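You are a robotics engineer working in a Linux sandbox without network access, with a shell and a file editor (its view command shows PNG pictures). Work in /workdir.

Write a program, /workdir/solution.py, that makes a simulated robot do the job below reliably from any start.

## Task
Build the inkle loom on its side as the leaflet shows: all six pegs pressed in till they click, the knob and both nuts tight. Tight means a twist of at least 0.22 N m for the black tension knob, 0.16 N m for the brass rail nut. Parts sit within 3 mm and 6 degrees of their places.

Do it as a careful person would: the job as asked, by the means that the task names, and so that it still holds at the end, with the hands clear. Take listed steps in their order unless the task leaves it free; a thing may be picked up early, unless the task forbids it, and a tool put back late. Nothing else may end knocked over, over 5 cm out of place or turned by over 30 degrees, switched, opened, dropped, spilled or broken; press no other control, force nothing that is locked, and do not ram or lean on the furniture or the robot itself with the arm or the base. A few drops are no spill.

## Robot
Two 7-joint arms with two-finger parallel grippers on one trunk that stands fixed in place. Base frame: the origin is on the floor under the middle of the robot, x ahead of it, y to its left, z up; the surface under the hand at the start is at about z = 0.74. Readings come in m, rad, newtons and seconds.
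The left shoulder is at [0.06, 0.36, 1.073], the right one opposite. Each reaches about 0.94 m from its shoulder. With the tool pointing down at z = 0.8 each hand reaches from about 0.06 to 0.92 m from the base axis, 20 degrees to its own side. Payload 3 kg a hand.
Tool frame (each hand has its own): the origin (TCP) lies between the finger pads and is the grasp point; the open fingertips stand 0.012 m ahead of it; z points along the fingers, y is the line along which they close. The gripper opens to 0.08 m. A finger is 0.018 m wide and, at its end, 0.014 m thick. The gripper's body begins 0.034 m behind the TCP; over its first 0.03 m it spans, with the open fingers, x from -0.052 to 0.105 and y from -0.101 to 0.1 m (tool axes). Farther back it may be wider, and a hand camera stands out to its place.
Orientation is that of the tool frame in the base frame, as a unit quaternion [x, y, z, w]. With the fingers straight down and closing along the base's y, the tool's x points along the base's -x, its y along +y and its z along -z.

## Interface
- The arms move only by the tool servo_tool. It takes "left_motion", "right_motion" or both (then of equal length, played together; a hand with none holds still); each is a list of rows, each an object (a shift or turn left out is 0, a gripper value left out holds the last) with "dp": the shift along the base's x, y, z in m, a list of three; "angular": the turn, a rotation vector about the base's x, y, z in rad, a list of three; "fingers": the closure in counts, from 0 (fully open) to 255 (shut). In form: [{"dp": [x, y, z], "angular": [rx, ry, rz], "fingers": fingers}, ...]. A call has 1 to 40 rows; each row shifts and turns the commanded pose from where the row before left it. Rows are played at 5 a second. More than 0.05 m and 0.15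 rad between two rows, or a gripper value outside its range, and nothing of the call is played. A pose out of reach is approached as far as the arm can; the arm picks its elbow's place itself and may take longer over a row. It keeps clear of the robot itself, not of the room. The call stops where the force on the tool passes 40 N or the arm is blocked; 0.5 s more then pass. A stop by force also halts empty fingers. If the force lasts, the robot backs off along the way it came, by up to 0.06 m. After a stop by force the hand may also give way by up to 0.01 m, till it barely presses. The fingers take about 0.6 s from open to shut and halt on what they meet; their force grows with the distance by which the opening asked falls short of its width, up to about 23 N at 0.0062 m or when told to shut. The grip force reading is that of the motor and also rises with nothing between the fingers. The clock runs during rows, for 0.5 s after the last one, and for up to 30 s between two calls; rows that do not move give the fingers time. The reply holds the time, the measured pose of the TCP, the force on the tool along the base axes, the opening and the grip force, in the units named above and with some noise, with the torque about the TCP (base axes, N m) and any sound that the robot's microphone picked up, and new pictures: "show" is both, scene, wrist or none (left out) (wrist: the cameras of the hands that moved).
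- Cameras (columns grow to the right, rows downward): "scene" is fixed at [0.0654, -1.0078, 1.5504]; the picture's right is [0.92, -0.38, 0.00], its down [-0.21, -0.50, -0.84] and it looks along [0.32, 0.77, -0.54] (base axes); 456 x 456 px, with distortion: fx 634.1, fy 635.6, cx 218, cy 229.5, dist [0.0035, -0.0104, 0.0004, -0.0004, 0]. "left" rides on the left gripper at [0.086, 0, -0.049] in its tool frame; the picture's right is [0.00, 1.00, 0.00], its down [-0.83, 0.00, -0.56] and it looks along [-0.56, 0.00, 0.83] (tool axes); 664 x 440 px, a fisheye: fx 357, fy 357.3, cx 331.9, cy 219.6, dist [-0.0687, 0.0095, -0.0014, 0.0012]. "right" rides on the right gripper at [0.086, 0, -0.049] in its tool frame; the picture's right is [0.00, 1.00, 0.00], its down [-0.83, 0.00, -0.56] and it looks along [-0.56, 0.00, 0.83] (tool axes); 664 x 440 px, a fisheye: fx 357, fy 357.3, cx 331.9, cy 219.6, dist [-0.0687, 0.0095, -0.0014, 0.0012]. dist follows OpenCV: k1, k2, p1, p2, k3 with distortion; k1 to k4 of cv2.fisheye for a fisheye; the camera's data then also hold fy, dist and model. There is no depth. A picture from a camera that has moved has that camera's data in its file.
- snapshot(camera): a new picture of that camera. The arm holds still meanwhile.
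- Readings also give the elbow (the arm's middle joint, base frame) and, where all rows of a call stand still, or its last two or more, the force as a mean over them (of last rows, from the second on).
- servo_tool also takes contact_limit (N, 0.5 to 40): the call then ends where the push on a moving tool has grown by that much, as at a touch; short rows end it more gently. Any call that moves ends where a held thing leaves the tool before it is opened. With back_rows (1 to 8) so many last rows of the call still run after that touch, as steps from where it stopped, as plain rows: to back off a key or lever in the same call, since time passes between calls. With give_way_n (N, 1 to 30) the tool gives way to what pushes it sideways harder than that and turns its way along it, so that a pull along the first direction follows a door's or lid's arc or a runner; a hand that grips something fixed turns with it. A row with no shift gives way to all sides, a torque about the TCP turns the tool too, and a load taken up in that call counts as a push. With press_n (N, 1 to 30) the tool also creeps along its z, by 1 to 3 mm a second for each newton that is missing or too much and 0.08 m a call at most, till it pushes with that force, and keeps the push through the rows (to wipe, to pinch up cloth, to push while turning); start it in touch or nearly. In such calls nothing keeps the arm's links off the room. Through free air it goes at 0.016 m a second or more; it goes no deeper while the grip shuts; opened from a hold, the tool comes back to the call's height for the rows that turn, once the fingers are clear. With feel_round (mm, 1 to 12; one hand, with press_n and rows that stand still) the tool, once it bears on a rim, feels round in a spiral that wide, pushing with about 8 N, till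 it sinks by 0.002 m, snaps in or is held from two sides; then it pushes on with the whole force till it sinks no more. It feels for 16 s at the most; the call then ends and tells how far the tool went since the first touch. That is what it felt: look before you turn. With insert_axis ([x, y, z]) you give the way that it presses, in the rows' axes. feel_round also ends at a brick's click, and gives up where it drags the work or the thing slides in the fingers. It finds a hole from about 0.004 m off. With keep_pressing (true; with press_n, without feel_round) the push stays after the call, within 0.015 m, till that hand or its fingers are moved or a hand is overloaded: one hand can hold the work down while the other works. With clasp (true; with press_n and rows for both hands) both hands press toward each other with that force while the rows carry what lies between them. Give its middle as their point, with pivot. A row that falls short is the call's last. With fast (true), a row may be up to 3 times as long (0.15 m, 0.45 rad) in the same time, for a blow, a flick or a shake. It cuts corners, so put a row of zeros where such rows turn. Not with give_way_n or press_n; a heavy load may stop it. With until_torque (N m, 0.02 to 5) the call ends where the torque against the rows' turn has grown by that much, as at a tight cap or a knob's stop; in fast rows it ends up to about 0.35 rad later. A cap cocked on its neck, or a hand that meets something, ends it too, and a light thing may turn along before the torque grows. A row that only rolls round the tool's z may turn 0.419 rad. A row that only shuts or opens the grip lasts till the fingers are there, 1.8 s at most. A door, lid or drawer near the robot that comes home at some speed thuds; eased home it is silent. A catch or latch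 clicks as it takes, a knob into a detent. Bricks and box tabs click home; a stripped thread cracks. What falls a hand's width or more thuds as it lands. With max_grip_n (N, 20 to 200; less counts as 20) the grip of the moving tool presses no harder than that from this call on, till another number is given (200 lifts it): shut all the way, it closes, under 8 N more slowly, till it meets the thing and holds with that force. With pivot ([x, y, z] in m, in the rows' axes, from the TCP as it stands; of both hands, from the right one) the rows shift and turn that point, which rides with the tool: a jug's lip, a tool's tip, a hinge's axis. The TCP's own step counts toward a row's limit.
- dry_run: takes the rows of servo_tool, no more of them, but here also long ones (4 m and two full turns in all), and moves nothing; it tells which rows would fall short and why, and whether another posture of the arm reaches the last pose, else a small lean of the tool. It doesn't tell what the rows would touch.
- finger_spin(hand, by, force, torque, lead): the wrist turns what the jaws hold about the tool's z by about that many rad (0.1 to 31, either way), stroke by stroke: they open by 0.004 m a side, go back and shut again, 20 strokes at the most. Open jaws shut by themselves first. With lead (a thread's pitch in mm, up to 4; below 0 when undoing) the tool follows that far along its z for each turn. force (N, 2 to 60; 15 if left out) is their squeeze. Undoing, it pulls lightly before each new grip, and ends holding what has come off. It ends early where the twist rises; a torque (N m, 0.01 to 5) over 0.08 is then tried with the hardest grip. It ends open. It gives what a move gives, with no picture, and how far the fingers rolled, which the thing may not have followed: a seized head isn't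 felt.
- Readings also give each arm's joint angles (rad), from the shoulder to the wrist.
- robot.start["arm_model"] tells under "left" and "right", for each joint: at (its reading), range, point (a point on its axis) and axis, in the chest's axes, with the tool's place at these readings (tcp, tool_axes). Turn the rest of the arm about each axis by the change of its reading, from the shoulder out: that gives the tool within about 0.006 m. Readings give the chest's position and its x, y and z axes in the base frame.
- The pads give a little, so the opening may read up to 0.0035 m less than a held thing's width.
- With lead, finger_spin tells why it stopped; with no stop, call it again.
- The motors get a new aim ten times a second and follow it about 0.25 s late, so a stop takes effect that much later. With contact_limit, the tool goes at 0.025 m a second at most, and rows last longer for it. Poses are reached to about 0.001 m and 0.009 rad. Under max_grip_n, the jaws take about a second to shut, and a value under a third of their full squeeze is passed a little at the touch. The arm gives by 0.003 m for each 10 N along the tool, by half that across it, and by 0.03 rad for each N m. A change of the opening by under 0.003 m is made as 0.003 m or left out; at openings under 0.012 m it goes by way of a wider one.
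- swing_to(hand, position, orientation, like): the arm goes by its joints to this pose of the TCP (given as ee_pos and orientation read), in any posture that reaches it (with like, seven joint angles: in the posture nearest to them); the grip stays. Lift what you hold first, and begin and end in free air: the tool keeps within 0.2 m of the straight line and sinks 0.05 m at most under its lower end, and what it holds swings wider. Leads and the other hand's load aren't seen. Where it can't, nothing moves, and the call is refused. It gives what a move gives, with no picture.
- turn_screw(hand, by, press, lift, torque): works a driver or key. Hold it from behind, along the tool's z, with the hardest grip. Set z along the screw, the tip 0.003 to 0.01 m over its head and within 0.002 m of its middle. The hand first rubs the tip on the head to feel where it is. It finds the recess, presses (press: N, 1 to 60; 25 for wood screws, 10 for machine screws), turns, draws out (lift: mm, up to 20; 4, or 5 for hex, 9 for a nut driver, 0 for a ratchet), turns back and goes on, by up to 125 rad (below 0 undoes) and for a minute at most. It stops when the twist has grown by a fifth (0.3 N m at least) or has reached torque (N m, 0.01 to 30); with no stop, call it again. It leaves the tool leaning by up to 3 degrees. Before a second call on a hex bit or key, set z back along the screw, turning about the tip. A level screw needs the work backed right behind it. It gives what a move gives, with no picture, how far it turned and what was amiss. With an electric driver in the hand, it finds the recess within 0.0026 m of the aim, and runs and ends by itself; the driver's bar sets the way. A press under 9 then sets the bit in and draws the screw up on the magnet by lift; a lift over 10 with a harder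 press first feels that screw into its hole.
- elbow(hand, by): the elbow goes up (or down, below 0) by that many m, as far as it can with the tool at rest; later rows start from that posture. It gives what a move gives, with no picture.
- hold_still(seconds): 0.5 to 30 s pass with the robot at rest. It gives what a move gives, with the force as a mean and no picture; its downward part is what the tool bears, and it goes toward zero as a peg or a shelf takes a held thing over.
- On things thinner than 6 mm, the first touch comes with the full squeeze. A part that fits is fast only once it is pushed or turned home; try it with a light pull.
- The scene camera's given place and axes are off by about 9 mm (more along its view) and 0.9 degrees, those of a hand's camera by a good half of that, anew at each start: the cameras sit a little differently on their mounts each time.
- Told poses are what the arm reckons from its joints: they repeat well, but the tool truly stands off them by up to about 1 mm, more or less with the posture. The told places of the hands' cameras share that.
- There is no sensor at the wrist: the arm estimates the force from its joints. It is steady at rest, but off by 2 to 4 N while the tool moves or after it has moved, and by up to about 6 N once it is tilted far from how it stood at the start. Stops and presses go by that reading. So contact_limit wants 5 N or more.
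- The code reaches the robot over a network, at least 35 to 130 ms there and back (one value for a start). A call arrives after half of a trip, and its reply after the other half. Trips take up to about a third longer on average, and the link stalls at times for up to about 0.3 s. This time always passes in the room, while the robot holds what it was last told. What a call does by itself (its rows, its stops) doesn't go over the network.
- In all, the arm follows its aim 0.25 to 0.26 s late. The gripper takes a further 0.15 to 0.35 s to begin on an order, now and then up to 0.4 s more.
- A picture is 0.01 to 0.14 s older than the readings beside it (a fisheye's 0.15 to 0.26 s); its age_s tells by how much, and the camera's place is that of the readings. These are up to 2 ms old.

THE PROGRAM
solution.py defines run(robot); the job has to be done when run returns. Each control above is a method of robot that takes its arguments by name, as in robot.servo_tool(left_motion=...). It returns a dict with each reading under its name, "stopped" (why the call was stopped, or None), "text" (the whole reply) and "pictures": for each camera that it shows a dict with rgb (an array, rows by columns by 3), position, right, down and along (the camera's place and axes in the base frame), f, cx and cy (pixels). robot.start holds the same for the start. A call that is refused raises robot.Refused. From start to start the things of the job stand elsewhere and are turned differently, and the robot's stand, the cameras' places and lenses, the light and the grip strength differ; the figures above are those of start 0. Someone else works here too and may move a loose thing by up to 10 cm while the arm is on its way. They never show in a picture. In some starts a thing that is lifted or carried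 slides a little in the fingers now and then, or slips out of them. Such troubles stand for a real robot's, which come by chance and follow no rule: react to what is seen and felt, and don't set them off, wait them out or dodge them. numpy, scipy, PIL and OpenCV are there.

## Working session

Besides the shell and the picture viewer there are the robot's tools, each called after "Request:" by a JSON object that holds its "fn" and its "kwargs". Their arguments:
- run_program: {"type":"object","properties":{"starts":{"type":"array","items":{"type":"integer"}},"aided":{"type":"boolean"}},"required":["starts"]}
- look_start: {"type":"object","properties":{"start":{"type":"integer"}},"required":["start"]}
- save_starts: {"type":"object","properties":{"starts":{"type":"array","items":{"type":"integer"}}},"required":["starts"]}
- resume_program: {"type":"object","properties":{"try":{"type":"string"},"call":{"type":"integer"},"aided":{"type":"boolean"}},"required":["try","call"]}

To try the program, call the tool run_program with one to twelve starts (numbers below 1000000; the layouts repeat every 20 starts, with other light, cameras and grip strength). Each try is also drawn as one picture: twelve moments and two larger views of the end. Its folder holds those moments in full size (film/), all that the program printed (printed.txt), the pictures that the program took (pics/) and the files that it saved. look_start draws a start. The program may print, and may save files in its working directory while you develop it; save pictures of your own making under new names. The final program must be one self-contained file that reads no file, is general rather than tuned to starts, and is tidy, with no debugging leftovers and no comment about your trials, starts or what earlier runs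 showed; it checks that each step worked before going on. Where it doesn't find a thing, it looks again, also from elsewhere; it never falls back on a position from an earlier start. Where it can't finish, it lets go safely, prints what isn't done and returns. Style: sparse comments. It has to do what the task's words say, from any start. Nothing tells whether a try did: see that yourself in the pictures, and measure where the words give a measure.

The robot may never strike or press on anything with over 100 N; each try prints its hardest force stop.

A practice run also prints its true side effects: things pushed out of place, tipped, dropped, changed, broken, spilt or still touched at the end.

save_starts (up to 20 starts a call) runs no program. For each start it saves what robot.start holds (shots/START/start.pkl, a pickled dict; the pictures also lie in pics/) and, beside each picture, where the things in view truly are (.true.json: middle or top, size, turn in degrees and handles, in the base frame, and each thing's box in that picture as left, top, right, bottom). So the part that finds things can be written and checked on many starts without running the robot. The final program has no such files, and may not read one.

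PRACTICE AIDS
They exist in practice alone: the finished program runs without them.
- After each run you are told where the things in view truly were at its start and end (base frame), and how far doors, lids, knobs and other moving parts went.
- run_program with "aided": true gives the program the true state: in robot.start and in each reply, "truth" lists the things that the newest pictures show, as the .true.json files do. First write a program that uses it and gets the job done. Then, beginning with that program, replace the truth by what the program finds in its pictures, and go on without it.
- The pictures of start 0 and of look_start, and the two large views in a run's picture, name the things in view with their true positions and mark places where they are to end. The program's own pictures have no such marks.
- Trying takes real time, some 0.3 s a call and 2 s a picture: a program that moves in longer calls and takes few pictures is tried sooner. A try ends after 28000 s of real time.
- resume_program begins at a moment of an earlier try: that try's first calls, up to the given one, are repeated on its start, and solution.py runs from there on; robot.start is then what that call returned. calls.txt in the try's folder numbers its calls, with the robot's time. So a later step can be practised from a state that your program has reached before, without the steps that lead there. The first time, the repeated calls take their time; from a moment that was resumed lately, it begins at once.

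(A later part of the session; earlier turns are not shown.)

```bash
cd /workdir; cat src/1_base.py src/2_shapes.py
```

```text
"""Builds the inkle loom: six pegs, washer, sleeve, knob, rail and two nuts."""
from collections import namedtuple
from contextlib import suppress
from dataclasses import dataclass
from functools import lru_cache
from itertools import product

import cv2
import numpy as np
from scipy.spatial.transform import Rotation

MM = 0.001
X, Y, Z = np.eye(3)
DOWN = np.diag([-1.0, 1.0, -1.0])
BOARD_Z, FRAME_Z = 0.75, 0.769
LOW_Z, SAFE_Z = 0.855, 0.895


class Trouble(Exception):
    """A step did not work out."""


# ---------------------------------------------------------------- geometry

def rot(vector):
    return Rotation.from_rotvec(vector).as_matrix()


def rotvec(matrix):
    return Rotation.from_matrix(matrix).as_rotvec()


def pose(position=(0, 0, 0), axes=np.eye(3)):
    T = np.eye(4)
    T[:3, :3], T[:3, 3] = axes, position
    return T


def inverse(T):
    return pose(-T[:3, 3] @ T[:3, :3], T[:3, :3].T)


def apply(T, points):
    return np.asarray(points) @ T[:3, :3].T + T[:3, 3]


def shifted(T, by):
    return pose(T[:3, 3] + by, T[:3, :3])


def raised(T, level):
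    return shifted(T, Z * max(0, level - T[2, 3]))


def length(v):
    return np.linalg.norm(v, axis=-1)


def unit(v):
    return v / (length(v)[..., None] + 1e-12)


def angle(a, b):
    return np.arctan2(length(np.cross(a, b)), np.dot(a, b))


def wrap(a):
    return (a + np.pi) % (2 * np.pi) - np.pi


def heading(v):
    return np.arctan2(v[1], v[0])


def turn_onto(a, b):
    """The smallest rotation that lays direction a along b."""
    axis = np.cross(a, b)
    return rot(unit(axis if length(axis) > 1e-9 else X) * angle(a, b))


def hand_axes(yaw, pitch=0.0):
    """Fingers down, closing level; a positive pitch raises the camera's side."""
    return rot(Z * yaw) @ rot(Y * pitch) @ DOWN


# ---------------------------------------------------------------- shapes

Solid = namedtuple("Solid", "centre half round stuff")
Bore = namedtuple("Bore", "centre radius facing")


@dataclass(eq=False)
class Shape:
    name: str
    solids: list
    bores: list = ()


def block(x, y, z, stuff):
    low, high = np.array([x, y, z], float).T * MM
    return Solid((low + high) / 2, abs(high - low) / 2, False, stuff)


def rod(diameter, z, stuff, at=(0, 0)):
    half = np.array([diameter, diameter, z[1] - z[0]]) * MM / 2
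    return Solid(np.array([*at, np.mean(z)]) * MM, half, True, stuff)


def bores(diameter, z, at=(0, 0)):
    return [Bore(np.array([*at, h]) * MM, diameter * MM / 2, facing) for h, facing in zip(z[::-1], (1, -1))]


# Sizes are in mm. The frame's origin is the middle of its long beam's upper face.
HOLES = [(-35, 145), (-35, 82), (-35, 0), (65, 0), (130, 82), (130, 145)]
BOLT, STUDS = (-125, 113), [(-160, 0), (160, 0)]
BOLT_TIP, STUD_TIP, POST_TOP = 86, 104, 80
SOCKETS = list(product((-60, 0, 60), (-27.5, 27.5)))

FRAME = Shape("frame", [
    block((-180, 180), (-25, 25), (-19, 0), "wood"),
    block((-56, -14), (25, 167), (-19, 0), "wood"),
    block((109, 151), (25, 167), (-19, 0), "wood"),
    block((-180, -56), (92, 134), (-19, 0), "wood"),
    rod(8, (0, 57), "plain", BOLT), rod(8, (57, BOLT_TIP), "steel", BOLT),
    *[rod(19, (0, POST_TOP), "wood", at) for at in STUDS],
    *[rod(6, (POST_TOP, STUD_TIP), "steel", at) for at in STUDS],
], [bore for at in HOLES for bore in bores(12.3, (0,), at)])
LOOM = Shape("loom", [block((-180, 180), (-25, 167), (-300, 300), "plain")])
BOARD = Shape("board", [block((-161.6, 161.6), (-366.6, 366.6), (-0.5, 0), "green")])
FLOOR = Shape("floor", [block((-166, 166), (-371, 371), (-10, 0), "plain"),
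                        block((-220, 900), (-1500, 1500), (-60, -10), "plain")])
RESTS = Shape("rests", [*[block((-155, -100), (y - 5, y + 5), (0, 7), "wood") for y in (-100, 100)],
                        block((-86, -34), (-258, -242), (0, 7), "wood")])
LEAFLET = Shape("leaflet", [block((-9, 10), (-220, 220), (0, 330), "plain")])
LEAFLET_ROOM = Shape("leaflet", [block((0, 10), (-450, 450), (0, 330), "plain")])
LEAFLET_LEAN = rot(Y * 0.62)
HOLDER = Shape("holder", [block((-85, 85), (-52.5, 52.5), (-18, 0), "dark wood")])
PEG = Shape("peg", [rod(19, (-80, -1.7), "wood"), rod(12, (-88.8, -80), "wood"), rod(7, (-91, -88.8), "plain")])
WASHER = Shape("washer", [rod(31.8, (-1.5, 1.5), "steel")], bores(9.5, (-1.5, 1.5)))
SLEEVE = Shape("sleeve", [rod(27.8, (-35, 35), "dark wood")], bores(9, (-35, 35)))
KNOB = Shape("knob", [rod(37, (-4.7, 5.2), "black"), rod(19, (-11.5, -4.7), "black")], bores(8.5, (-11.5, 5.5)))
NUT = Shape("nut", [rod(23.2, (-4.7, 5.2), "brass"), rod(14, (-11.5, -4.7), "brass")], bores(6.4, (-11.5, 5.5)))
RAIL = Shape("rail", [block((-180, 180), (-16, 16), (-6, 6), "dark wood")],
             [bore for at in STUDS for bore in bores(7.4, (-6, 6), at)])
GRIPPER = Shape("gripper", [block(*spans, "plain") for spans in (
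    ((-24, 24), (-102, 102), (-60, -34)), ((-33, 33), (-102, 102), (-110, -60)), ((-53, -24), (-20, 20), (-88, -46)),
    ((66, 90), (-17, 17), (-60, -45)), ((66, 106), (-17, 17), (-90, -53)),
    ((-55, 55), (-90, 90), (-150, -110)), ((-55, 55), (-55, 55), (-280, -150)))])


def finger_shape(opening):
    gap = opening / MM / 2
    tiers = ((0, 14, (-8, 12)), (3, 20, (-20, -8)), (6, 27, (-34, -20)))
    return Shape("fingers", [block((-9.5, 9.5), side * np.array([gap + inner, gap + outer]), z, "plain")
                             for side in (-1, 1) for inner, outer, z in tiers])


class Thing:
    """A shape at a pose, which is given in the frame of its parent if it has one."""

    def __init__(self, shape, local, parent=None):
        self.shape, self.local, self.parent = shape, local, parent

    @property
    def T(self):
        return self.local if self.parent is None else self.parent.T @ self.local

    @property
    def position(self):
        return self.T[:3, 3]

    @property
    def axis(self):
        return self.T[:3, 2]

    def put(self, T, parent=None):
        self.local, self.parent = T if parent is None else inverse(parent.T) @ T, parent
        return self

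    def copy(self):
        return Thing(self.shape, self.T.copy())

    def only(self, stuff):
        return Thing(Shape(stuff, [solid for solid in self.shape.solids if solid.stuff == stuff]), self.T)


def surface_points(solid, spacing):
    ticks = [np.linspace(-h, h, int(2 * h / spacing) + 2) for h in solid.half]
    if solid.round:
        turn = np.linspace(0, 2 * np.pi, int(6.3 * solid.half[0] / spacing) + 8, endpoint=False)
        points = np.array([(solid.half[0] * np.cos(a), solid.half[0] * np.sin(a), z) for a in turn for z in ticks[2]])
    else:
        points = np.stack(np.meshgrid(*ticks), -1).reshape(-1, 3)
        points = points[(abs(points) > solid.half - 1e-9).any(1)]
    return points + solid.centre


def skin(shape, spacing=0.004):
    return np.vstack([surface_points(s, spacing) for s in shape.solids])


@lru_cache
def hand_skin(*openings):
    """Points on the fingers, at these openings, and on the rest of the hand."""
    return (np.vstack([skin(finger_shape(opening)) for opening in openings]),
            np.vstack([surface_points(s, 0.007 if s.centre[2] > -0.08 else 0.018) for s in GRIPPER.solids]))


class Scene:
    """The solids of some things, for distances and sight lines."""

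    def __init__(self, things):
        pairs = [(thing.T, solid) for thing in things for solid in thing.shape.solids]
        self.axes = np.array([T[:3, :3] for T, _ in pairs]).reshape(-1, 3, 3)
        self.centre = np.array([apply(T, s.centre) for T, s in pairs]).reshape(-1, 3)
        self.half = np.array([s.half for _, s in pairs]).reshape(-1, 3)
        self.round = np.array([s.round for _, s in pairs], bool)
        self.stuff = np.array([s.stuff for _, s in pairs] + ["nothing"])

    def keep(self, which):
        self.axes, self.centre, self.half = self.axes[which], self.centre[which], self.half[which]
        self.round, self.stuff = self.round[which], self.stuff[np.append(which, True)]
        return self

    def above(self, z):
        return self.keep(self.centre[:, 2] + (abs(self.axes[:, 2]) * self.half).sum(1) > z)

    def distances(self, points, which=slice(None)):
        q = abs((points - self.centre[which, None]) @ self.axes[which])
        rods = self.round[which]
        q[rods, :, :2] = np.hypot(q[rods, :, 0], q[rods, :, 1])[..., None]
        q -= self.half[which, None]
        q[rods, :, 1] = -1
        return length(np.maximum(q, 0)) + np.minimum(q.max(2), 0)

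    def clearance(self, points, enough=0.03):
        middle = points.mean(0)
        near = self.distances(middle[None])[:, 0] < length(points - middle).max() + enough
        return min(self.distances(points, near).min(), enough) if near.any() else enough

    def toward(self, origin, points):
        """Drops the solids that lie well off the sight lines to the points."""
        middle = points.mean(0)
        line = origin + np.linspace(0, 1.6, 24)[:, None] * (middle - origin)
        return self.keep(self.distances(line).min(1) < 1.6 * length(points - middle).max() + length(line[1] - line[0]))

    def cast(self, origin, rays):
        """How far each ray goes and what stuff it meets."""
        o = (origin - self.centre[:, None]) @ self.axes
        d = rays @ self.axes + 1e-12
        a, b = (-self.half[:, None] - o) / d, (self.half[:, None] - o) / d
        enter, leave = np.minimum(a, b).max(2), np.maximum(a, b).min(2)
        o, d, radius = o[self.round, :, :2], d[self.round, :, :2], self.half[self.round, :1]
        dd, od = (d * d).sum(2), (o * d).sum(2)
        root = od * od - dd * ((o * o).sum(2) - radius ** 2)
        chord = np.sqrt(np.maximum(root, 0))
        enter[self.round] = np.maximum(enter[self.round], (-od - chord) / dd)
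        leave[self.round] = np.where(root > 0, np.minimum(leave[self.round], (chord - od) / dd), -1)
        reach = np.vstack([np.where((enter < leave) & (enter > 0), enter, np.inf), np.full(len(rays), 9.0)])
        return reach.min(0), self.stuff[reach.argmin(0)]
```

```bash
cd /workdir; cat src/4_arm.py src/5_cell.py src/6_bench.py
```

```text
# ---------------------------------------------------------------- arms

class Chain:
    """Kinematics of one arm, for many postures at once."""

    def __init__(self, model, chest):
        self.rest = np.array(model["at"])
        self.low, self.high = np.array(model["range"]).T
        self.points = apply(chest, model["point"])
        self.axes = unit(np.array(model["axis"]) @ chest[:3, :3].T)
        self.tool = chest @ pose(model["tcp"], rot(rotvec(np.array(model["tool_axes"]).T)))
        self.shoulder = self.points[0]

    def forward(self, q):
        T, axes, points = np.tile(np.eye(4), (len(q), 1, 1)), [], []
        for axis, point, turn in zip(self.axes, self.points, (q - self.rest).T):
            axes.append(T[:, :3, :3] @ axis)
            points.append(T[:, :3, :3] @ point + T[:, :3, 3])
            step = np.tile(np.eye(4), (len(q), 1, 1))
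            step[:, :3, :3] = rot(turn[:, None] * axis)
            step[:, :3, 3] = point - step[:, :3, :3] @ point
            T = T @ step
        return T @ self.tool, np.stack(axes, 1), np.stack(points, 1)

    def solve(self, goals, seed=None):
        """Joint angles with the elbow up, and how far (rad) they stay from any limit."""
        goals = np.array(goals)
        q = np.tile([0.0, 0.1, 0.0, 2.0, 0.0, 1.0, 0.0] if seed is None else seed, (len(goals), 1))
        if seed is None:
            wrist = goals[:, :3, 3] - 0.2 * goals[:, :3, 2] - self.shoulder
            q[:, 0] = heading(wrist.T) * np.sign(self.axes[0, 2])
            T, axes, _ = self.forward(q)
            swing = np.einsum("nji,nj->ni", T[:, :3, :3], goals[:, :3, 1])
            middle = (self.low[6] + self.high[6]) / 2
            roll = np.arctan2(-swing[:, 0], swing[:, 1]) * np.sign((axes[:, 6] * T[:, :3, 2]).sum(1))
            q[:, 6] = middle + wrap(roll - middle)
        for k in range(24):
            T, axes, points = self.forward(q)
            miss = np.hstack([goals[:, :3, 3] - T[:, :3, 3],
                              0.3 * rotvec(goals[:, :3, :3] @ T[:, :3, :3].transpose(0, 2, 1))])
            J = np.concatenate([np.cross(axes, T[:, None, :3, 3] - points), 0.3 * axes], 2)
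            pull = -0.3 * q * [0, 0, 1, 0, 0, 0, 0] * (k < 16)
            rest = miss - np.einsum("nji,nj->ni", J, pull)
            step = pull + (J @ np.linalg.solve(J.transpose(0, 2, 1) @ J + 1e-4 * np.eye(6), rest[..., None]))[..., 0]
            q = np.clip(q + step / np.maximum(1, abs(step).max(1) / 0.4)[:, None], self.low, self.high)
        room = np.minimum(np.minimum(q - self.low, self.high - q).min(1), q[:, 3] - 0.6)
        return q, np.where(length(miss) < 0.001, room, -1.0)

    def forearm(self, q):
        """The middles of balls that cover the wrist and the forearm, which bulges toward the other arm."""
        _, axes, points = self.forward(q)
        wrist, back = points[:, 5], unit(points[:, 3] - points[:, 5])
        bulge = -0.07 * np.sign(self.shoulder[1]) * axes[:, 5]
        return np.array([wrist, wrist + 0.2 * back, *[wrist + bulge + way * back for way in (0, 0.07, 0.14)]])


class Arm:
    def __init__(self, robot, side, readings):
        self.robot, self.side, self.readings = robot, side, readings
        chest = pose(readings["chest position"], np.array(readings["chest axes"]).T)
        self.chain = Chain(readings["arm_model"][side], chest)
        self.lens = Lens()
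        self.load, self.shut, self.clicks = None, False, 0
        self.aim, self.snags = self.T, []

    def read(self, name):
        return np.array(self.readings[f"{self.side}_{name}"], float)

    @property
    def T(self):
        return pose(self.read("ee_pos"), Rotation.from_quat(self.read("orientation")).as_matrix())

    @property
    def opening(self):
        return float(self.read("width"))

    @property
    def gripping(self):
        return self.shut and self.opening > 0.005

    @property
    def push(self):
        return self.read("wrist_force")[2]

    def call(self, control, **arguments):
        reply = getattr(self.robot, control)(**arguments)
        self.readings.update(reply)
        self.clicks += "snap" in reply["text"]
        if self.load and (self.opening < 0.008 or "left the tool" in (reply["stopped"] or "")):
            part, self.load = self.load, None
            part.put(pose([*part.position[:2], BOARD_Z]))
            raise Trouble(f"the {part.shape.name} slipped out of the fingers")
        return reply

    def play(self, rows, may_stop=False, **options):
        for first in range(0, len(rows), 40):
            reply = self.call("servo_tool", **{self.side + "_motion": rows[first:first + 40]}, **options)
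            if reply["stopped"] and not may_stop:
                self.snags.append(self.aim)
                raise Trouble(f"the {self.side} hand was stopped on its way")
            if reply["stopped"]:
                break
        return reply

    def snagged(self, T):
        """Whether it was stopped more than once on the way to much the same pose."""
        return sum(length((T - snag)[:2, 3]) < 0.04 and length(rotvec(T[:3, :3] @ snag[:3, :3].T)) < 0.2
                   for snag in self.snags) > 1

    def line(self, goal, step=0.035):
        """Poses along the straight way to the goal."""
        shift, turn = goal[:3, 3] - self.T[:3, 3], rotvec(goal[:3, :3] @ self.T[:3, :3].T)
        count = int(max(length(shift) / step, length(turn) / 0.13)) + 1
        shares = np.arange(1, count + 1) / count
        return [pose(self.T[:3, 3] + share * shift, rot(share * turn) @ self.T[:3, :3]) for share in shares]

    def rows(self, poses):
        return [{"dp": (b[:3, 3] - a[:3, 3]).tolist(), "angular": rotvec(b[:3, :3] @ a[:3, :3].T).tolist()}
                for a, b in zip([self.T] + poses, poses)]

    def move(self, goal, step=0.035, **options):
        return self.play(self.rows(self.line(goal, step)), **options)

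    def shift(self, by, step=0.035, **options):
        return self.move(shifted(self.T, by), step, **options)

    def creep(self, goal):
        """Moves slowly, and gives up at a touch."""
        self.move(goal, 0.005, contact_limit=10)

    def settle(self, goal, tip=np.zeros(3), slew=0.012):
        """Trims the pose until this point of the tool is where the goal has it."""
        for _ in range(6):
            miss = apply(goal, tip) - apply(self.T, tip)
            turn = rotvec(goal[:3, :3] @ self.T[:3, :3].T)
            if length(turn) > 0.012:
                self.move(goal)
            elif length(miss[:2]) > 0.3 * MM or abs(miss[2]) > 0.8 * MM or abs(turn[2]) > slew:
                self.play([{"dp": (0.8 * miss).tolist(), "angular": [0, 0, 0.8 * turn[2]]}])
            else:
                return

    def lower(self, distance, step=0.002, up=Z):
        """Goes down until it has gone that far or bears on something; tells whether it does."""
        goal, left = self.T[:3, 3] @ up - distance, distance
        while True:
            stopped = self.shift(-left * up, step, may_stop=True, contact_limit=5)["stopped"]
            before, left = left, self.T[:3, 3] @ up - goal
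            if not stopped:
                return left > 2 * MM
            if before - left < MM:
                return True

    def press(self, force):
        """Pushes down in steps until something clicks or the force is reached; tells how far it sank under load."""
        idle, clicks, start, loaded = self.push, self.clicks, self.T[:3, 3], []
        for _ in range(int(force / 2) + 6):
            self.shift([*0.5 * (start - self.T[:3, 3])[:2], -2 * MM])
            if self.push - idle > 5:
                loaded.append(self.T[2, 3])
            if self.clicks > clicks or self.push - idle > force:
                break
        self.shift(Z * max(0, self.push - idle) / 2000)
        return max(loaded, default=start[2]) - self.T[2, 3]

    def open(self, width):
        self.shut = width == 0
        row = [{"fingers": int(np.clip(255 * (1 - width / 0.08), 0, 255))}]
        if self.play(row, may_stop=True)["stopped"]:
            self.shift(Z * MM)
            self.play(row)

    def rest(self, seconds=0.5):
        return self.call("hold_still", seconds=seconds)

    def swing(self, goal, joints):
        """Goes to the goal by its joints, in stages that are no lower than the goal."""
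        postures = np.linspace(self.read("joint angles"), joints, 5)[1:]
        for T, like in zip([*self.chain.forward(postures[:-1])[0], goal], postures):
            self.call("swing_to", hand=self.side, position=raised(T, goal[2, 3])[:3, 3].tolist(),
                      orientation=Rotation.from_matrix(T[:3, :3]).as_quat().tolist(), like=like.tolist())

    def points(self):
        """Points on the hand and its load, in the tool's frame."""
        points = hand_skin(round(self.opening, 3))
        return np.vstack([*points, apply(self.load.local, skin(self.load.shape))] if self.load else points)


# ---------------------------------------------------------------- moving and looking

WAY_DOWN = np.outer([0, 0.03, 0.06], Z)
MARGIN = 2 * MM


class Cell:
    """The two arms and what is known of the things before them."""

    def __init__(self, robot):
        self.robot, self.mishaps = robot, (Trouble, robot.Refused, ValueError, cv2.error)
        readings = dict(robot.start)
        self.arms = self.left, self.right = Arm(robot, "left", readings), Arm(robot, "right", readings)
        self.board = Thing(BOARD, pose([0.5, 0, BOARD_Z]))
        self.floor, self.rests = (Thing(shape, pose(), self.board) for shape in (FLOOR, RESTS))
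        self.leaflet = Thing(LEAFLET_ROOM, pose([0.185, 0, -0.01], LEAFLET_LEAN), self.board)
        self.things = [self.floor, self.rests, self.leaflet]
        self.margin = MARGIN

    def nearest(self, point):
        return self.left if point[1] > 0.02 else self.right

    def others(self, *without):
        return [thing for thing in self.things if thing not in without]

    def obstacles(self, *without):
        return Scene(self.others(self.left.load, self.right.load, *without))

    def room(self, arm, poses):
        """How far the joints stay from their limits at each pose; negative where the arm can't go."""
        joints, room = arm.chain.solve(poses)
        balls = arm.chain.forearm(joints)
        gaps = self.obstacles().distances(balls.reshape(-1, 3)).reshape(-1, len(poses)).min(0)
        return np.where((gaps < 0.07) | [arm.snagged(T) for T in poses], -1, room)

    def rate(self, arm, poses, openings, *without):
        """How much room the joints and the hand have at each pose; negative where it can't be used."""
        room = np.minimum(self.room(arm, poses), arm.chain.solve([raised(T, 0.98) for T in poses])[1])
        scene, beside = self.obstacles(*without), self.obstacles(*without).above(poses[0][2, 3] - 6 * MM)
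        merit = np.full(len(poses), -1.0)
        for k in np.flatnonzero(room > 0.18):
            fingers, body = (apply(poses[k], points) for points in hand_skin(*openings))

            def spare(scene, up=0):
                return min(scene.clearance(fingers + up), scene.clearance(body + up) - 2 * MM) - self.margin

            if all(spare(scene, up) > 0 for up in WAY_DOWN):
                merit[k] = min(room[k], 0.7) + 40 * min(spare(beside), 15 * MM)
        return merit

    def park(self, arm):
        side = np.sign(arm.chain.shoulder[1])
        if abs(arm.T[1, 3]) < 0.6 or arm.T[2, 3] < 1:
            self.cross(arm, pose([0.36, 0.64 * side, 1.03], hand_axes(0.7 * side)))

    def travel(self, arm, goal):
        self.park(self.right if arm is self.left else self.left)
        self.cross(arm, goal)

    def cross(self, arm, goal):
        """Goes up, across above everything, and down."""
        if not arm.load and arm.gripping:
            arm.open(arm.opening + 0.013)
        points, scene, arm.aim = arm.points(), self.obstacles(), goal
        joints, room = arm.chain.solve([goal])
        if room[0] < 0:
            raise Trouble("a place is out of reach")

        def turning(count):
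            share = np.arange(count + 1)[:, None] / count
            return arm.chain.forward(arm.read("joint angles") * (1 - share) + joints * share)[0][:, :3, :3]

        turns = turning(40)
        level = SAFE_Z - (points @ turns[:, 2].T).min()
        speed = length(rotvec(turns[1:] @ turns[:-1].transpose(0, 2, 1))).max() * 40
        count = int(max(length(goal[:3, 3] - arm.T[:3, 3]) / 0.04, speed / 0.13)) + 1
        for level in level + np.arange(0, 0.13, 0.03):
            start, end = raised(arm.T, level), raised(goal, level)
            way = [pose(*pair) for pair in zip(np.linspace(start[:3, 3], end[:3, 3], count + 1), turning(count))][1:]
            if all(scene.clearance(apply(T, points)) > 0.015 for T in way):
                break
        if start[2, 3] > arm.T[2, 3] + 2 * MM:
            arm.move(start, 0.025)
        sparse = arm.rows(way[::-1][::len(way) // 40 + 1][::-1])
        straight = "fall short" not in self.robot.dry_run(**{arm.side + "_motion": sparse})["text"]
        if straight:
            arm.play(arm.rows(way))
        # With the upper arm upright, the shoulder's joints may wind up against each other.
        if not straight or abs(arm.read("joint angles") - joints).max() > 1.3:
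            arm.move(raised(arm.T, level + 0.05))
            arm.swing(raised(goal, level + 0.05), arm.chain.solve([raised(goal, level + 0.05)], joints[0])[0][0])
        slow = max(0, LOW_Z - apply(goal, points)[:, 2].min())
        arm.move(shifted(goal, Z * slow), 0.025)
        if slow:
            arm.creep(goal)

    def snap(self, arm):
        arm.rest(0.5)
        picture = self.robot.snapshot(camera=arm.side)["pictures"][arm.side]
        return View(picture, Thing(finger_shape(arm.opening), arm.T), arm.lens)

    def look(self, arm, target, distance, yaw=0.0, pitch=0.3):
        """A picture of the target from about the given direction; yaw counts from the arm's own heading."""
        yaw += heading(target - arm.chain.shoulder)
        choices = sorted(product(np.arange(-6, 7) * 0.3, (0, -0.2, 0.2, -0.5), (0, 0.02, 0.05, 0.09, 0.14)),
                         key=lambda c: abs(c[0]) + 2 * abs(c[1]) + 10 * c[2])
        goals = []
        for turn, tip, back in choices:
            axes = hand_axes(yaw + turn, max(pitch + tip, -0.3))
            goals.append(pose(target - axes @ (GAZE * (distance + back) + CAMERA), axes))
        points, scene = arm.points(), self.obstacles()
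        for goal, room in zip(goals, self.room(arm, goals)):
            hand = apply(goal, points)
            if room > 0.2 and hand[:, 2].min() > LOW_Z and scene.clearance(hand) > 0.02:
                self.travel(arm, goal)
                return self.snap(arm)
        raise Trouble("there is no place to look from")


# ---------------------------------------------------------------- keeping track of the kit

SEEN, WIDE = 0.3, (12, 8, 5, 3, 2)
PLATES = {BOARD: (BOARD_Z, range(-12, 13, 2), 0.3), FRAME: (FRAME_Z, range(0, 360, 4), 0.3),
          HOLDER: (0.768, range(0, 180, 3), 0.47), RAIL: (0.764, range(0, 180, 3), 0.6)}


class Bench(Cell):
    """Finds the parts and follows where they are."""

    def __init__(self, robot):
        super().__init__(robot)
        self.frame, self.holder, self.rail = (Thing(shape, pose()) for shape in (FRAME, HOLDER, RAIL))
        self.small = self.washer, self.sleeve, self.knob, *self.nuts = [
            Thing(shape, pose()) for shape in (WASHER, SLEEVE, KNOB, NUT, NUT)]
        self.pegs = self.socketed()
        self.things += [self.frame, self.holder, self.rail, *self.small, *self.pegs]

    def socketed(self):
        """A peg for each socket of the holder, beginning on the side of the frame."""
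        pegs = [Thing(PEG, pose(np.array([*at, 79]) * MM), self.holder) for at in SOCKETS]
        return sorted(pegs, key=lambda peg: length(peg.position - self.right.chain.shoulder))

    def within(self, points, far=0.2):
        """Whether the points lie where this kit is laid out."""
        x, y = np.moveaxis(apply(inverse(self.board.T), points)[..., :2], -1, 0)
        return (-0.22 < x) & (x < far) & (-0.6 < y) & (y < 0.53)

    def overview(self, arm, spot):
        return self.look(arm, spot, 0.4, -heading(spot - arm.chain.shoulder), 0.5)

    def scans(self, near):
        """Pictures from above, from one place after another, beginning near the given point."""
        spots = [apply(self.board.T, [x, y, 0]) for y in (0, -0.33, 0.33) for x in (0.03, -0.08)]
        for spot in sorted(spots, key=lambda spot: length(spot - near)):
            yield self.overview(self.nearest(spot), spot)

    def survey(self):
        views = []
        for view in self.scans(self.board.position):
            views.append(view)
            if self.match(self.board, views) and self.match(self.frame, views):
                break
        else:
            raise Trouble("the frame on its board is not in sight")
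        for arm, y in ((self.right, -0.33), (self.left, 0.33)):
            views.append(self.overview(arm, apply(self.board.T, [0.03, y, 0])))
            self.calibrate(arm)
        for plate in (self.board, self.holder, self.rail):
            self.match(plate, views)
        self.find_leaflet(views)
        for part in self.small:
            places = [(place, score - length(place - view.T[:3, 3]))
                      for view in views for place, score in self.candidates(part, view)]
            if places:
                part.put(pose(max(places, key=lambda pair: pair[1])[0]))
        self.count_pegs()

    def find_leaflet(self, views):
        """Narrows the room that is left for the leaflet to where it stands, if that is clearly seen."""
        turns = [rot(Z * yaw) @ LEAFLET_LEAN for yaw in np.arange(-0.39, 0.4, 0.03)]
        feet = product(np.arange(0.18, 0.3, 0.006), np.arange(-0.16, 0.17, 0.01), [-0.01])
        poses = [pose(foot, turn) for foot, turn in product(feet, turns)]
        T, contrast = find_sheet(views, self.board.T @ poses)
        if contrast > 0.07:
            self.leaflet.put(T).shape = LEAFLET

    def calibrate(self, arm):
        """Learns how the hand's camera is mounted, from views of the frame."""
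        for _ in range(3):
            middle = apply(self.frame.T, [0.02, 0.07, 0])
            views = [self.look(arm, middle, *way) for way in
                     ((0.26, -1.7, 0.1), (0.22, -0.9, 0.6), (0.3, 0, -0.1), (0.22, 0.7, 0.6), (0.25, 1.5, 0.1))]
            arm.lens.error = np.zeros(6)
            fit(self.frame, views, [], (20, 20, 0.3, 0, 0, 6), (20, *WIDE), lens=True)
            if min(quality(self.frame, view, []) for view in views) > SEEN:
                return
            arm.lens.error = np.zeros(6)
            self.find_plate(self.frame)
        raise Trouble("the camera could not be checked on the frame")

    def match(self, plate, views):
        """Finds a flat thing in the pictures; tells whether it is there."""
        z, yaws, least = PLATES[plate.shape]
        hidden, allowed = [self.holder] if plate is self.rail else [], None if plate is self.board else self.within
        T, score = find_flat(plate.shape, views, z, np.radians(yaws), hidden, allowed)
        before, enough = plate.T, SEEN if views[0].lens.error.any() else SEEN / 2
        found = score > least and fit(plate.put(T), views, self.others(plate), (15, 15, 0.3, 0, 0, 4), WIDE) > enough
        if not found:
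            plate.put(before)
        return found

    def find_plate(self, plate):
        if not any(self.match(plate, [view]) for view in self.scans(plate.position)):
            raise Trouble(f"the {plate.shape.name} is not in sight")

    def level(self, points):
        """The height of what lies flat under the points."""
        scene = Scene([self.floor, self.rests, self.frame, self.holder])
        scene.keep(~scene.round)
        return np.array([1 - scene.cast(np.array([x, y, 1]), -Z[None])[0][0] for x, y, _ in points])

    def sunk(self, part):
        """How deep the part would lie in the surface under its middle."""
        return self.level([part.position])[0] - apply(part.T, skin(part.shape))[:, 2].min()

    def raise_out(self, part):
        return part.put(shifted(part.T, Z * self.sunk(part) * (0 < self.sunk(part) < 0.004)), part.parent)

    def candidates(self, part, view):
        """Where the picture has something that may be this part, and how likely it is."""
        known = [thing.only(part.shape.solids[0].stuff) for thing in self.others(part)] + [self.leaflet]
        middle, found = 0.025 if part is self.sleeve else 0.008, []
        for place, score in blobs(view, part.shape, known, FRAME_Z + middle):
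            on_plate = self.level([place])[0] > FRAME_Z - 0.005
            place = place if on_plate else view.on_level(view.project(place), BOARD_Z + middle)
            if self.within(place, 0.33):
                unusual = on_plate or apply(inverse(self.board.T), place)[0] < -BOARD.solids[0].half[0]
                found.append((place, score * (0.5 if unusual else 1)))
        return found

    def examine(self, part):
        """Looks at a loose round part from two sides, and at its neighbours; tells whether it is there."""
        target, arm = part.position, self.nearest(part.position)
        views = [self.look(arm, target, 0.2, yaw, -0.2) for yaw in (-0.9, 0.9)]
        found = []
        for thing in [part] + [thing for thing in self.small if thing.parent is None and thing is not part]:
            places = [(min(length(place - thing.position), 0.05) - 0.02 * score, place) for view in views
                      for place, score in self.candidates(thing, view) if length(place - target) < 0.14]
            guesses = [place for _, place in sorted(places, key=lambda pair: pair[0])]
            for guess in [*guesses[:4], target] if thing is part else guesses[:1]:
                seen, score = recognise(thing.shape, views, guess, self.others(thing))
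                resting = Scene(self.others(thing)).clearance(apply(seen.T, skin(seen.shape))) < 0.008
                if score > SEEN and resting and self.sunk(seen) < 0.012:
                    found.append(self.raise_out(thing.put(seen.T)))
                    break
        return part in found

    def find(self, part):
        """Brings the pose of a loose part up to date, searching for it if need be."""
        if part is self.rail:
            return self.find_rail()
        before = part.position
        if self.within(before, 0.33) and self.examine(part):
            if length(part.position - before) < 0.04 or self.examine(part):
                return
        for view in self.scans(before):
            places = sorted(self.candidates(part, view), key=lambda pair: -pair[1])[:10]
            seen = [recognise(part.shape, [view], place, self.others(part)) for place, _ in places]
            seen.sort(key=lambda pair: -pair[1])
            if any(self.examine(part.put(thing.T)) for thing, score in seen[:2] if score > SEEN / 3):
                return
        part.put(pose())
        raise Trouble(f"the {part.shape.name} is not in sight")

    def count_pegs(self):
        """Sees which sockets of the holder have a peg, and searches for the pegs that are missing."""
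        self.find_plate(self.holder)
        middle, full = self.holder.position + 0.04 * Z, self.socketed()
        views = [self.look(self.nearest(middle), middle, 0.24, yaw, 0.1) for yaw in (-0.9, 0.9)]
        waiting = [peg for peg in self.pegs if peg.parent in (None, self.holder)]
        lost = [peg.T for peg in waiting if peg.parent is None]
        others = self.others(*waiting)
        fit(self.holder, views, self.others(self.holder, *waiting) + full, (4, 4, 0.5, 0, 0, 2))
        standing = [peg for peg in full if fit(peg, views, others, (1.5, 1.5, 1, 1, 1, 0), (4, 2)) > SEEN]
        for peg, seen in zip(waiting, standing):
            peg.put(seen.T, self.holder)
        for peg in waiting[len(standing):]:
            self.find(peg.put(lost.pop() if lost else self.holder.T))

    def find_rail(self):
        for _ in range(2):
            rail, arm = self.rail, self.nearest(self.rail.position)
            if self.within(rail.position):
                ahead = wrap(2 * heading(rail.T[:3, 1])) / 2 - heading(rail.position - arm.chain.shoulder)
                views = [self.look(arm, rail.position, 0.25, *way) for way in ((ahead, 0.6), (ahead - 1, 0.2))]
                self.match(rail, views)
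                starts = [rail.T @ pose(axes=rot(X * roll)) for roll in (0, -0.4, 0.4)]
                if fit_best(rail, starts, views, self.others(rail), (10, 10, 10, 20, 20, 20), WIDE) > 0.5:
                    return
            self.find_plate(rail)
        raise Trouble("the rail is not clearly seen")

    def sight(self, plate, view, *guesses):
        """Follows the frame or the holder in a close picture."""
        before, trials = plate.T, []
        for T in (before, *guesses):
            trials.append((fit(plate.put(T), [view], self.others(plate), (4, 4, 0.5, 0, 0, 2), (12, 7, 4, 2)), plate.T))
        score, T = max(trials, key=lambda trial: trial[0])
        plate.put(T if score > 0.45 else before)
        if score <= 0.45:
            raise Trouble(f"the {plate.shape.name} is not where it was")
```

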